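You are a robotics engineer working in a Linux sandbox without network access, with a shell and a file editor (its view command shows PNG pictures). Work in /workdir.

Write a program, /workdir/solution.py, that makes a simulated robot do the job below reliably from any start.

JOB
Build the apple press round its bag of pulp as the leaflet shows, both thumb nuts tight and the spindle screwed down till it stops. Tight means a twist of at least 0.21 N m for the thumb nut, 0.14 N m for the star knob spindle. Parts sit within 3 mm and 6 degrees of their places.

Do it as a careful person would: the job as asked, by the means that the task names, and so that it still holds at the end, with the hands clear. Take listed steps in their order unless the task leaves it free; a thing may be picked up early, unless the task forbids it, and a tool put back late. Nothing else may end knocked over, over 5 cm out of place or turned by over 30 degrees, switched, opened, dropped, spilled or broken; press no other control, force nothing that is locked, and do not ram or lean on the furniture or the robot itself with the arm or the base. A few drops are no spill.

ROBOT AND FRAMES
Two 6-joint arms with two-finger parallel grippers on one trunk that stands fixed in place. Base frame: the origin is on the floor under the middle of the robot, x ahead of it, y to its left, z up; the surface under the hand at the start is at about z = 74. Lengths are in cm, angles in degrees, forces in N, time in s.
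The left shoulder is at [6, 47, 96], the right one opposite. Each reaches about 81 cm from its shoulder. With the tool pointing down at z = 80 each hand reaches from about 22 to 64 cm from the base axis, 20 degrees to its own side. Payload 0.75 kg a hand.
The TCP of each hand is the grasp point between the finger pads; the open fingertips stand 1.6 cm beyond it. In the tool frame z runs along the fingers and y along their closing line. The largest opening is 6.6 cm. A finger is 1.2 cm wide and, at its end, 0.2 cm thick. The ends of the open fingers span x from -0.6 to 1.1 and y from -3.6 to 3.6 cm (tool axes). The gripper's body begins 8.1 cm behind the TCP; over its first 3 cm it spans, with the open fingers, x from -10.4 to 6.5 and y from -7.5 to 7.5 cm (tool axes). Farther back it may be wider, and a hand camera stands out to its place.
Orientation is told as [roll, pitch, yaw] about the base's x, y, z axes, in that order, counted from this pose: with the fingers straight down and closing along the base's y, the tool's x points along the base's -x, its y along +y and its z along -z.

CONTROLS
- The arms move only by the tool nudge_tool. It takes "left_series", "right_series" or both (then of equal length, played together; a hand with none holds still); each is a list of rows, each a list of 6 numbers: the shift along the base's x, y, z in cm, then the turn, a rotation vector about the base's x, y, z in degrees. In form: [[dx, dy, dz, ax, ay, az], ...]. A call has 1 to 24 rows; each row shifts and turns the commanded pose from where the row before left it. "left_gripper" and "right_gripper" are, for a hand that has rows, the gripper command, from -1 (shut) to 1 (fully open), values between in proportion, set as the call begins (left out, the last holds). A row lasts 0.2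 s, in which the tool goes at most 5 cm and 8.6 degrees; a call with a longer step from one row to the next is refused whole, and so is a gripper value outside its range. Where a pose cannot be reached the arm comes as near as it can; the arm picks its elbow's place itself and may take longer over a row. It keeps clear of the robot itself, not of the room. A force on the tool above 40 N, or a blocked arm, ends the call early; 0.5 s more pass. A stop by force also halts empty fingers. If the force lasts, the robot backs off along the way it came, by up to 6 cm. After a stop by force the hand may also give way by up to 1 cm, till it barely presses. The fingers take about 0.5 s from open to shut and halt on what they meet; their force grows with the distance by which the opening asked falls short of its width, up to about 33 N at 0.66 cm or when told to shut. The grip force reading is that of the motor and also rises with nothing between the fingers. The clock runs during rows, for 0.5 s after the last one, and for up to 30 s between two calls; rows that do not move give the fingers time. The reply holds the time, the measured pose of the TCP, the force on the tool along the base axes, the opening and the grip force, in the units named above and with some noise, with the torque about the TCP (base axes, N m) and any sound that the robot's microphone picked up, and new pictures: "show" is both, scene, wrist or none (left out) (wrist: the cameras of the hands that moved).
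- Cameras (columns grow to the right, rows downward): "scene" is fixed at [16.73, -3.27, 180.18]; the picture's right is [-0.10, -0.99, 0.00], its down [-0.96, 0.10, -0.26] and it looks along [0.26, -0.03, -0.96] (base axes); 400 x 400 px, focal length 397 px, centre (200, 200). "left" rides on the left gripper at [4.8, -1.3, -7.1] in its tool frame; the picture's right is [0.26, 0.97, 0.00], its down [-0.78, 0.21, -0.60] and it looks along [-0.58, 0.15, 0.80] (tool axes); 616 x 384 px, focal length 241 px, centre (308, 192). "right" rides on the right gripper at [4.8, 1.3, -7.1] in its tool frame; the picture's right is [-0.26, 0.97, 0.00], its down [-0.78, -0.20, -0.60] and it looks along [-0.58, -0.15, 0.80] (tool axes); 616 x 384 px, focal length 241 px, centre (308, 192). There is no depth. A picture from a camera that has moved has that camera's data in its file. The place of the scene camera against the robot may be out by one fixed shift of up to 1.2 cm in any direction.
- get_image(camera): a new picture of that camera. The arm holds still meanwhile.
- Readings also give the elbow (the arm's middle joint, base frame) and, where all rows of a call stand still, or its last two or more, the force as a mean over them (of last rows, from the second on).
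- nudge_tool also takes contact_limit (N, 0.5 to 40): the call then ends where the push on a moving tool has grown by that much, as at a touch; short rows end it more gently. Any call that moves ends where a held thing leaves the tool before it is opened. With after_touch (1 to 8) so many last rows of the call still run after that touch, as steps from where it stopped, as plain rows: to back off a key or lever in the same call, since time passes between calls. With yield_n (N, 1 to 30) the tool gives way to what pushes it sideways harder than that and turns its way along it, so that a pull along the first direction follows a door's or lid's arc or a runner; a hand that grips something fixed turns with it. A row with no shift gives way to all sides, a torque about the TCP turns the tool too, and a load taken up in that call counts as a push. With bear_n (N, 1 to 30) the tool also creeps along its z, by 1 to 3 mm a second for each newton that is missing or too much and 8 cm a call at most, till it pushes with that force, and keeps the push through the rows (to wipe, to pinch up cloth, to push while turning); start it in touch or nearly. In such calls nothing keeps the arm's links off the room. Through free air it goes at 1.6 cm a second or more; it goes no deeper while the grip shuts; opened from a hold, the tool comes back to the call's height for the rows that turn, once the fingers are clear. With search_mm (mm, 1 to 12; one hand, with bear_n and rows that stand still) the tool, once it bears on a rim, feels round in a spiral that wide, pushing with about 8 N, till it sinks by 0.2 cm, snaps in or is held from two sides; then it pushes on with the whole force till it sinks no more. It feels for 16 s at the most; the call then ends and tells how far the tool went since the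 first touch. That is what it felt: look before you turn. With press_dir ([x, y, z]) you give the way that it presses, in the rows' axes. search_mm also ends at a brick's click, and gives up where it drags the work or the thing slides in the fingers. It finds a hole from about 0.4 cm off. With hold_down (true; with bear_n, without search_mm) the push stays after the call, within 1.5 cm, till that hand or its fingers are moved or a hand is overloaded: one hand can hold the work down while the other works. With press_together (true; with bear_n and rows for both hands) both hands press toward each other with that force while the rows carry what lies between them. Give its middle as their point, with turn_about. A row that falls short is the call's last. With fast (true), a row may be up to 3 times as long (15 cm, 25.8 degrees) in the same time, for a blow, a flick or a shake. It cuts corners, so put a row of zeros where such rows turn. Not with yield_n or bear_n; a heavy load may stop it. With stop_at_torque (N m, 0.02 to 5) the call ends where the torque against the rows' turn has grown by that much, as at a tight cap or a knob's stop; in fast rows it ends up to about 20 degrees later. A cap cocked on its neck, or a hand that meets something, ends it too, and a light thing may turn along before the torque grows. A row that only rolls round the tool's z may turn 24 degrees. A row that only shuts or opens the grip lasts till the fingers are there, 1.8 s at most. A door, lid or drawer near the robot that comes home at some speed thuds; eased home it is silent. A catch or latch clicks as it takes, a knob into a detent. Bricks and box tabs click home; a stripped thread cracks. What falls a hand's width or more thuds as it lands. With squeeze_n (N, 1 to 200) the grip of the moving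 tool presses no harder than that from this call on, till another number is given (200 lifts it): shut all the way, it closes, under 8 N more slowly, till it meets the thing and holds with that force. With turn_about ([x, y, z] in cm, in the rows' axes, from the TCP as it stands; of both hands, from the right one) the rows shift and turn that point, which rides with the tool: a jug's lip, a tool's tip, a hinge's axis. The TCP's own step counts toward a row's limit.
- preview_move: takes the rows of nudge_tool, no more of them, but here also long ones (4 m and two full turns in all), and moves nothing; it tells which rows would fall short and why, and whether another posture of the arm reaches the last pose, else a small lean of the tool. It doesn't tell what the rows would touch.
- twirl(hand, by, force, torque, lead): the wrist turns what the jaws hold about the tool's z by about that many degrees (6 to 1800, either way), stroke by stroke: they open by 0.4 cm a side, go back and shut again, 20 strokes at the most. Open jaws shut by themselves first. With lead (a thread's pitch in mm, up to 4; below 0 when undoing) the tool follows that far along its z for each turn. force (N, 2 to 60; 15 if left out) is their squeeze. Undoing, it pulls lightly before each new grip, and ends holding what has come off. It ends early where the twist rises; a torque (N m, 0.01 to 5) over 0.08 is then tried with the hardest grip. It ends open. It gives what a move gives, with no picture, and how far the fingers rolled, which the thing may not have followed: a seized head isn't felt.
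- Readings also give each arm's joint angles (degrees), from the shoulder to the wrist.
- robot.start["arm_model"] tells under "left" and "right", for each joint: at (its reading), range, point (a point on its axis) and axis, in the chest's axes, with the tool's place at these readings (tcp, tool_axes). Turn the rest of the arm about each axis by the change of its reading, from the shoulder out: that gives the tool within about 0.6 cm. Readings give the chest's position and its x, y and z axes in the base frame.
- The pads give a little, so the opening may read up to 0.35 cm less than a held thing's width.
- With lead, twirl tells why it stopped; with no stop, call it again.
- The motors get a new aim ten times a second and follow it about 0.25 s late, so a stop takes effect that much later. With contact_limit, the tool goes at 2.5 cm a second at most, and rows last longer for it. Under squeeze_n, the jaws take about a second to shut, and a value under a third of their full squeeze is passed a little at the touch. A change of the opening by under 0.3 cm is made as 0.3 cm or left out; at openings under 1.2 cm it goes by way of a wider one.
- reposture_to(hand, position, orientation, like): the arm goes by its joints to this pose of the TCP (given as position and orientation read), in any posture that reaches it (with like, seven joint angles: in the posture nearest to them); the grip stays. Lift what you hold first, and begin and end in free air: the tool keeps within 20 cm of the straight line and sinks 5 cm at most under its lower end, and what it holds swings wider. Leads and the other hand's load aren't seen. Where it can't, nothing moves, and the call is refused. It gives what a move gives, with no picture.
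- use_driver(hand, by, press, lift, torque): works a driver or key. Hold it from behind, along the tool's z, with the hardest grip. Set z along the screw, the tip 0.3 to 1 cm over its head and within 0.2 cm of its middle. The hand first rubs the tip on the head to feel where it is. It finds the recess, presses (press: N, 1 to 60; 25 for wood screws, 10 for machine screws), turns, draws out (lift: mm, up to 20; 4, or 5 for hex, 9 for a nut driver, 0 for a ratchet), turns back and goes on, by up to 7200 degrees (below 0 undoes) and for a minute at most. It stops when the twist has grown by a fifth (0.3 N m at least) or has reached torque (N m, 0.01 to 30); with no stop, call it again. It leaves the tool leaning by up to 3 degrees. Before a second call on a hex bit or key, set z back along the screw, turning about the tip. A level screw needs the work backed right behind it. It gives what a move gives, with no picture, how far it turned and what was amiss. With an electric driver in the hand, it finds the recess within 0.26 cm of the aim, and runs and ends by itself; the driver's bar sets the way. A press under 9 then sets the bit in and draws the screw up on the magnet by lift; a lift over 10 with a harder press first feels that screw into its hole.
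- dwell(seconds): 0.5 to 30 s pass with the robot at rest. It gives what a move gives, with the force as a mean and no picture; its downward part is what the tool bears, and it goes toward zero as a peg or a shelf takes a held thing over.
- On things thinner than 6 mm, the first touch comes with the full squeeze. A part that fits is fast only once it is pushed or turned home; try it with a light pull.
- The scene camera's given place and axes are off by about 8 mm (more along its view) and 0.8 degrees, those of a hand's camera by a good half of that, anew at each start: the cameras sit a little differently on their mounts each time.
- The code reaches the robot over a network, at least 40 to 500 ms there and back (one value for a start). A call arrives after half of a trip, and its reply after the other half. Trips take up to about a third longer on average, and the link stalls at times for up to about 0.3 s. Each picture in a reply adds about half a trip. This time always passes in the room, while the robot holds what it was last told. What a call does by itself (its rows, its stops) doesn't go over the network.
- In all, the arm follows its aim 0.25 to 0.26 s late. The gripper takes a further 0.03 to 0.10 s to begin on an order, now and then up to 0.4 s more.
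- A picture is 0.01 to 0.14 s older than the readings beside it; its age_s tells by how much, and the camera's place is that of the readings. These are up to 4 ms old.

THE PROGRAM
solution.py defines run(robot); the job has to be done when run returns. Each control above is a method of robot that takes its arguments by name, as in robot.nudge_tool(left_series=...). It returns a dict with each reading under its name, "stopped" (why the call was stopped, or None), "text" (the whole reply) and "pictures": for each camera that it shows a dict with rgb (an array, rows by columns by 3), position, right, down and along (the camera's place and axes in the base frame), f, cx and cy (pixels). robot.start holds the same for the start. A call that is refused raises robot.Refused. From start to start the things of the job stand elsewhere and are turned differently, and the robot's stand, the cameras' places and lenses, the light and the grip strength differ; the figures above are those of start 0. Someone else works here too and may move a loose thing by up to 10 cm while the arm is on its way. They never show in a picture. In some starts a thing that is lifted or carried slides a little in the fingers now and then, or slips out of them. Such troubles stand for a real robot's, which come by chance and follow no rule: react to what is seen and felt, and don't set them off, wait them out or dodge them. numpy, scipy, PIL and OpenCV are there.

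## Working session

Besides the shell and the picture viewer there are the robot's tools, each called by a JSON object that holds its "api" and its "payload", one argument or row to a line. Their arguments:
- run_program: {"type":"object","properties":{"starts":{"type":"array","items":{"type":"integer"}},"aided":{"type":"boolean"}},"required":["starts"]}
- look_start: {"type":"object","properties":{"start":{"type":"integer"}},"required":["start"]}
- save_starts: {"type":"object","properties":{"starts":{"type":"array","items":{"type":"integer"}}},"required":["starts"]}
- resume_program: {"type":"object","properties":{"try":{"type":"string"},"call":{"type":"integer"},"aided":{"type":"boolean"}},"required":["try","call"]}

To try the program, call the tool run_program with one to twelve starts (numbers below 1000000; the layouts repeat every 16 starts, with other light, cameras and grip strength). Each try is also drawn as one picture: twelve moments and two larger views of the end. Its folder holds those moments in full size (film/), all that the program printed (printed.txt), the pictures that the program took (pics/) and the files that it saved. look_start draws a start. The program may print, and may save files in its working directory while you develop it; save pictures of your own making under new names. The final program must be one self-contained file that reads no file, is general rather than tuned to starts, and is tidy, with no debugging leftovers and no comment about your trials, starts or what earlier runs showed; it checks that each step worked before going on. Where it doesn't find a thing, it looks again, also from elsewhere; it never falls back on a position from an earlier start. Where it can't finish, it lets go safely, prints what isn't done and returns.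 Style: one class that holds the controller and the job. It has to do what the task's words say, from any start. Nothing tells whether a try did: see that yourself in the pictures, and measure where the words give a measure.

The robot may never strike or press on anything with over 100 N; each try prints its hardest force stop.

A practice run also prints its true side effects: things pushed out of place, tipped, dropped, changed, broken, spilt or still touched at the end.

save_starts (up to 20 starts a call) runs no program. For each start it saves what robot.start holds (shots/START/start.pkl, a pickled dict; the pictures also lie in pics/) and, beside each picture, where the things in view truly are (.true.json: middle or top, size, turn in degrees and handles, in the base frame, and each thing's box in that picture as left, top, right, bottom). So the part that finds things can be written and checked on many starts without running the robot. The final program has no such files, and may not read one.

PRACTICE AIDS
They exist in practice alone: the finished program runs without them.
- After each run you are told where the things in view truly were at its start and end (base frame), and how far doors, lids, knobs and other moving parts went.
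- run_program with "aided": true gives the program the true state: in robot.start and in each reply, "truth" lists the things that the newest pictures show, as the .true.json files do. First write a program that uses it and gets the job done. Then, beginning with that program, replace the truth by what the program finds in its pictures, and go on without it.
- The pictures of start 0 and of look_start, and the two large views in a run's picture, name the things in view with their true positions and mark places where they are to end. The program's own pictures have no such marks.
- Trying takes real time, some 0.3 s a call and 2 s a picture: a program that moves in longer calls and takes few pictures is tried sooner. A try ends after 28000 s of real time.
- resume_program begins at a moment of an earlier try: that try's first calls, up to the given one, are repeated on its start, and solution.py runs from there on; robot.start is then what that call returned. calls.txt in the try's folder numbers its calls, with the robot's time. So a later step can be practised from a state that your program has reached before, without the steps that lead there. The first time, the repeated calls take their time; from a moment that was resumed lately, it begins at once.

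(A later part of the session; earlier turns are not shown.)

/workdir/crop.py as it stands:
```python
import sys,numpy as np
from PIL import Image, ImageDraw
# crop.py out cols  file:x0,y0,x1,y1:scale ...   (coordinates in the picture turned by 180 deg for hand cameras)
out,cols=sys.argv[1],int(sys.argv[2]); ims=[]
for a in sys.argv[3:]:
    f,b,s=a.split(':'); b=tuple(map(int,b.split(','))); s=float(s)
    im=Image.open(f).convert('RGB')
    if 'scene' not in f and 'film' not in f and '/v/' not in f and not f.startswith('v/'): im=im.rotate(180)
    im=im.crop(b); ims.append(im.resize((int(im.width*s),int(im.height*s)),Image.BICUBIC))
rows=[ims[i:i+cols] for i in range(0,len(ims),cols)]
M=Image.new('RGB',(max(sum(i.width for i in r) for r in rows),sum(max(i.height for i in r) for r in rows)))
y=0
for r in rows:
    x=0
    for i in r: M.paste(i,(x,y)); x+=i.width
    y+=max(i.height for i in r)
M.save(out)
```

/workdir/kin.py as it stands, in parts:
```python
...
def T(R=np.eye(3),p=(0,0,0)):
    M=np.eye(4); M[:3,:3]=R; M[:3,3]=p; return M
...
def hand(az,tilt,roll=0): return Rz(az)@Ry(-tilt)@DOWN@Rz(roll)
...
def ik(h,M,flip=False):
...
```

{"api": "run_program", "payload": {
  "starts": [0],
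  "aided": true
}}

```text
start 0: the program ran to its end; ended at 270 s after 304 calls; force stops 0; side effects: none; picture: runs/011_start0/film.png
truly, at the start (base frame, cm): stave middle [56.5, 26.0, 79.1], turned -90.0 degrees; stave middle [56.5, 20.2, 79.1], turned -90.0 degrees; stave middle [56.5, 14.4, 79.1], turned -90.0 degrees; stave middle [56.5, 8.6, 79.1], turned -90.0 degrees; stave middle [48.0, 26.0, 79.1], turned -90.0 degrees; stave middle [48.0, 20.2, 79.1], turned -90.0 degrees; stave middle [48.0, 14.4, 79.1], turned -90.0 degrees; stave middle [48.0, 8.6, 79.1], turned -90.0 degrees; stave middle [39.5, 26.0, 79.1], turned -90.0 degrees; stave middle [39.5, 20.2, 79.1], turned -90.0 degrees; steel hoop middle [32.5, -29.8, 75.8], turned 12.0 degrees; apple pulp bag middle [41.0, -44.1, 78.9], turned -95.0 degrees; pressing plate middle [50.5, -27.0, 76.8], turned -90.0 degrees; cross beam middle [58.5, -34.0, 76.9], turned -90.0 degrees; black sleeve middle [31.5, 12.4, 76.7], turned 36.0 degrees; black sleeve middle [27.7, -2.3, 74.8], turned -91.0 degrees
truly, at the end (base frame, cm): stave middle [56.5, 26.0, 79.1], turned -90.0 degrees; stave middle [56.5, 20.2, 79.1], turned -90.0 degrees; stave middle [56.5, 14.4, 79.1], turned -90.0 degrees; stave middle [56.5, 8.6, 79.1], turned -90.0 degrees; stave middle [48.0, 26.0, 79.1], turned -90.0 degrees; stave middle [48.0, 20.2, 79.1], turned -90.0 degrees; stave middle [48.0, 14.4, 79.1], turned -90.0 degrees; stave middle [48.0, 8.6, 79.1], turned -90.0 degrees; stave middle [39.5, 26.0, 79.1], turned -90.0 degrees; stave middle [39.5, 20.2, 79.1], turned -90.0 degrees; steel hoop middle [32.5, -29.8, 75.8], turned 12.0 degrees; apple pulp bag middle [41.0, -44.1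, 78.9], turned -95.0 degrees; pressing plate middle [50.5, -27.0, 76.8], turned -90.0 degrees; cross beam middle [58.5, -34.0, 76.9], turned -90.0 degrees; black sleeve middle [31.5, 12.4, 76.7], turned 36.0 degrees; black sleeve middle [27.7, -2.3, 74.8], turned -91.0 degrees
```

```bash
cd /workdir && python - <<'E'
import pickle,numpy as np
from kin import *
np.set_printoptions(precision=2,suppress=True,linewidth=190)
o=pickle.load(open('runs/011_start0/fr.pkl','rb')); h='right'; q0=ik(h,T(hand(42,25),[46,-10,100]))
for k,v in o.items():
    E=np.array([b-a for a,b in v]); print(k,E.mean(0),np.diff(E,axis=0).std(0)); print('   q5',E[:,4])
E
```

```text
(4, 0.01) [ 0.06  1.63 -0.42  0.12  0.72 -0.46] [0.01 0.02 0.03 0.   0.03 0.01]
   q5 [0.8  0.77 0.79 0.79 0.79 0.78 0.79 0.83 0.7  0.7  0.69 0.7  0.68 0.69 0.68 0.67 0.66 0.65 0.63 0.62]
(4, 0.03) [ 0.03  1.49 -0.46  0.25  0.87 -0.46] [0.01 0.03 0.05 0.03 0.16 0.02]
   q5 [0.88 0.88 0.9  0.87 0.72 0.62 0.59 1.18 1.22 1.08 1.07 1.09 1.09 0.83 0.8  0.76 0.73 0.72 0.68 0.65]
(4, 0.1) [ 0.01  1.39 -0.55  0.08  1.   -0.45] [0.01 0.02 0.03 0.04 0.21 0.03]
   q5 [1.08 0.99 0.8  0.71 0.97 0.97 0.89 0.81 0.71 1.33 1.27 1.2  0.91 1.02 1.09 1.04 0.94 0.84 1.28 1.19]
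(4, 0.3) [ 0.03  1.29 -0.6   0.05  0.86 -0.43] [0.03 0.05 0.09 0.09 0.23 0.05]
   q5 [0.76 0.93 1.12 0.93 0.77 0.81 0.67 0.49 1.02 1.09 0.82 0.8  0.79 0.89 0.84 1.35 0.95 0.86 0.75 0.55]
(4, 1.0) [-0.01  1.26 -0.73  0.19  0.84 -0.49] [0.02 0.04 0.07 0.04 0.36 0.03]
   q5 [0.72 0.86 0.79 0.7  1.   1.29 0.54 1.28 1.26 1.33 0.78 0.9  0.56 0.8  0.48 1.   0.59 0.51 0.75 0.59]
(5, 0.01) [-0.08  1.21 -0.89  0.14  1.34 -0.61] [0.01 0.02 0.04 0.   0.04 0.01]
   q5 [1.49 1.49 1.47 1.47 1.45 1.37 1.35 1.32 1.3  1.27 1.25 1.2  1.19 1.34 1.33 1.3  1.3  1.29 1.29 1.29]
(5, 0.03) [-0.07  1.22 -0.81  0.1   1.18 -0.8 ] [0.01 0.02 0.04 0.02 0.09 0.08]
   q5 [1.3  1.31 1.3  1.32 1.34 1.34 1.35 1.35 1.34 1.34 0.97 1.11 1.08 1.05 1.02 1.01 1.01 0.99 0.99 1.02]
(5, 0.1) [-0.09  1.19 -0.72  0.1   1.37 -1.02] [0.02 0.03 0.06 0.06 0.18 0.14]
   q5 [0.99 0.99 0.78 0.75 0.73 1.45 1.48 1.51 1.62 1.51 1.53 1.54 1.49 1.5  1.54 1.58 1.61 1.68 1.52 1.54]
(5, 0.3) [-0.11  1.19 -0.75  0.12  1.33 -1.08] [0.02 0.02 0.06 0.11 0.19 0.19]
   q5 [1.45 1.25 1.24 1.01 1.04 0.9  1.6  1.39 1.38 1.4  1.4  1.39 1.4  1.36 1.38 1.36 1.32 1.33 1.55 1.51]
(5, 1.0) [-0.11  1.19 -0.68 -0.06  1.18 -0.88] [0.02 0.02 0.06 0.18 0.2  0.18]
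   q5 [1.44 1.34 1.5  1.39 1.3  1.34 1.21 1.2  1.12 1.15 0.81 1.28 0.84 0.82 0.94 1.15 1.14 1.12 1.08 1.39]
(0, 0.01) [-0.06  1.16 -0.61 -0.08  1.25 -0.41] [0.01 0.01 0.01 0.   0.01 0.01]
   q5 [1.17 1.19 1.19 1.21 1.21 1.21 1.23 1.24 1.24 1.27 1.27 1.27 1.27 1.28 1.28 1.28 1.29 1.29 1.31 1.31]
(0, 0.03) [ 0.1   1.18 -0.71 -0.05  1.3  -0.5 ] [0.01 0.02 0.04 0.02 0.05 0.04]
   q5 [1.15 1.15 1.29 1.29 1.32 1.33 1.33 1.34 1.34 1.35 1.33 1.34 1.37 1.39 1.39 1.41 1.26 1.25 1.21 1.21]
(0, 0.1) [ 0.2   1.17 -0.75 -0.05  1.18 -0.71] [0.04 0.02 0.05 0.12 0.05 0.09]
   q5 [1.22 1.22 1.22 1.22 1.29 1.28 1.3  1.19 1.23 1.2  1.19 1.23 1.23 1.23 1.08 1.08 1.05 1.04 1.04 1.07]
(0, 0.3) [ 0.14  1.16 -0.7   0.    1.17 -0.82] [0.08 0.03 0.06 0.18 0.1  0.1 ]
   q5 [0.95 0.93 0.95 1.17 1.22 1.23 1.31 1.23 1.27 1.25 1.24 1.24 1.22 1.24 1.28 1.23 1.25 1.02 0.97 1.19]
(0, 1.0) [ 0.15  1.08 -0.53 -0.03  1.07 -0.84] [0.13 0.03 0.06 0.16 0.27 0.19]
   q5 [1.22 0.9  0.98 1.05 1.4  1.15 1.19 1.16 1.03 1.04 0.98 1.27 0.71 1.25 0.96 1.03 0.81 1.2  1.18 0.94]
```

```bash
cd /workdir && P=runs/004_start0/pics; python crop.py v/m.png 3 $P/095_right.png:215,175,405,365:3.4 $P/135_left.png:330,0,520,110:3.4 $P/111_right.png:240,170,440,360:3.2 $P/139_left.png:130,170,250,290:4 $P/113_right.png:215,175,385,345:3.4 $P/106_right.png:440,80,616,290:3 $P/135_left.png:280,240,400,340:4 $P/097_right.png:430,215,530,330:5 $P/106_right.png:90,0,400,160:2.6
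```

```text
(no output)
```

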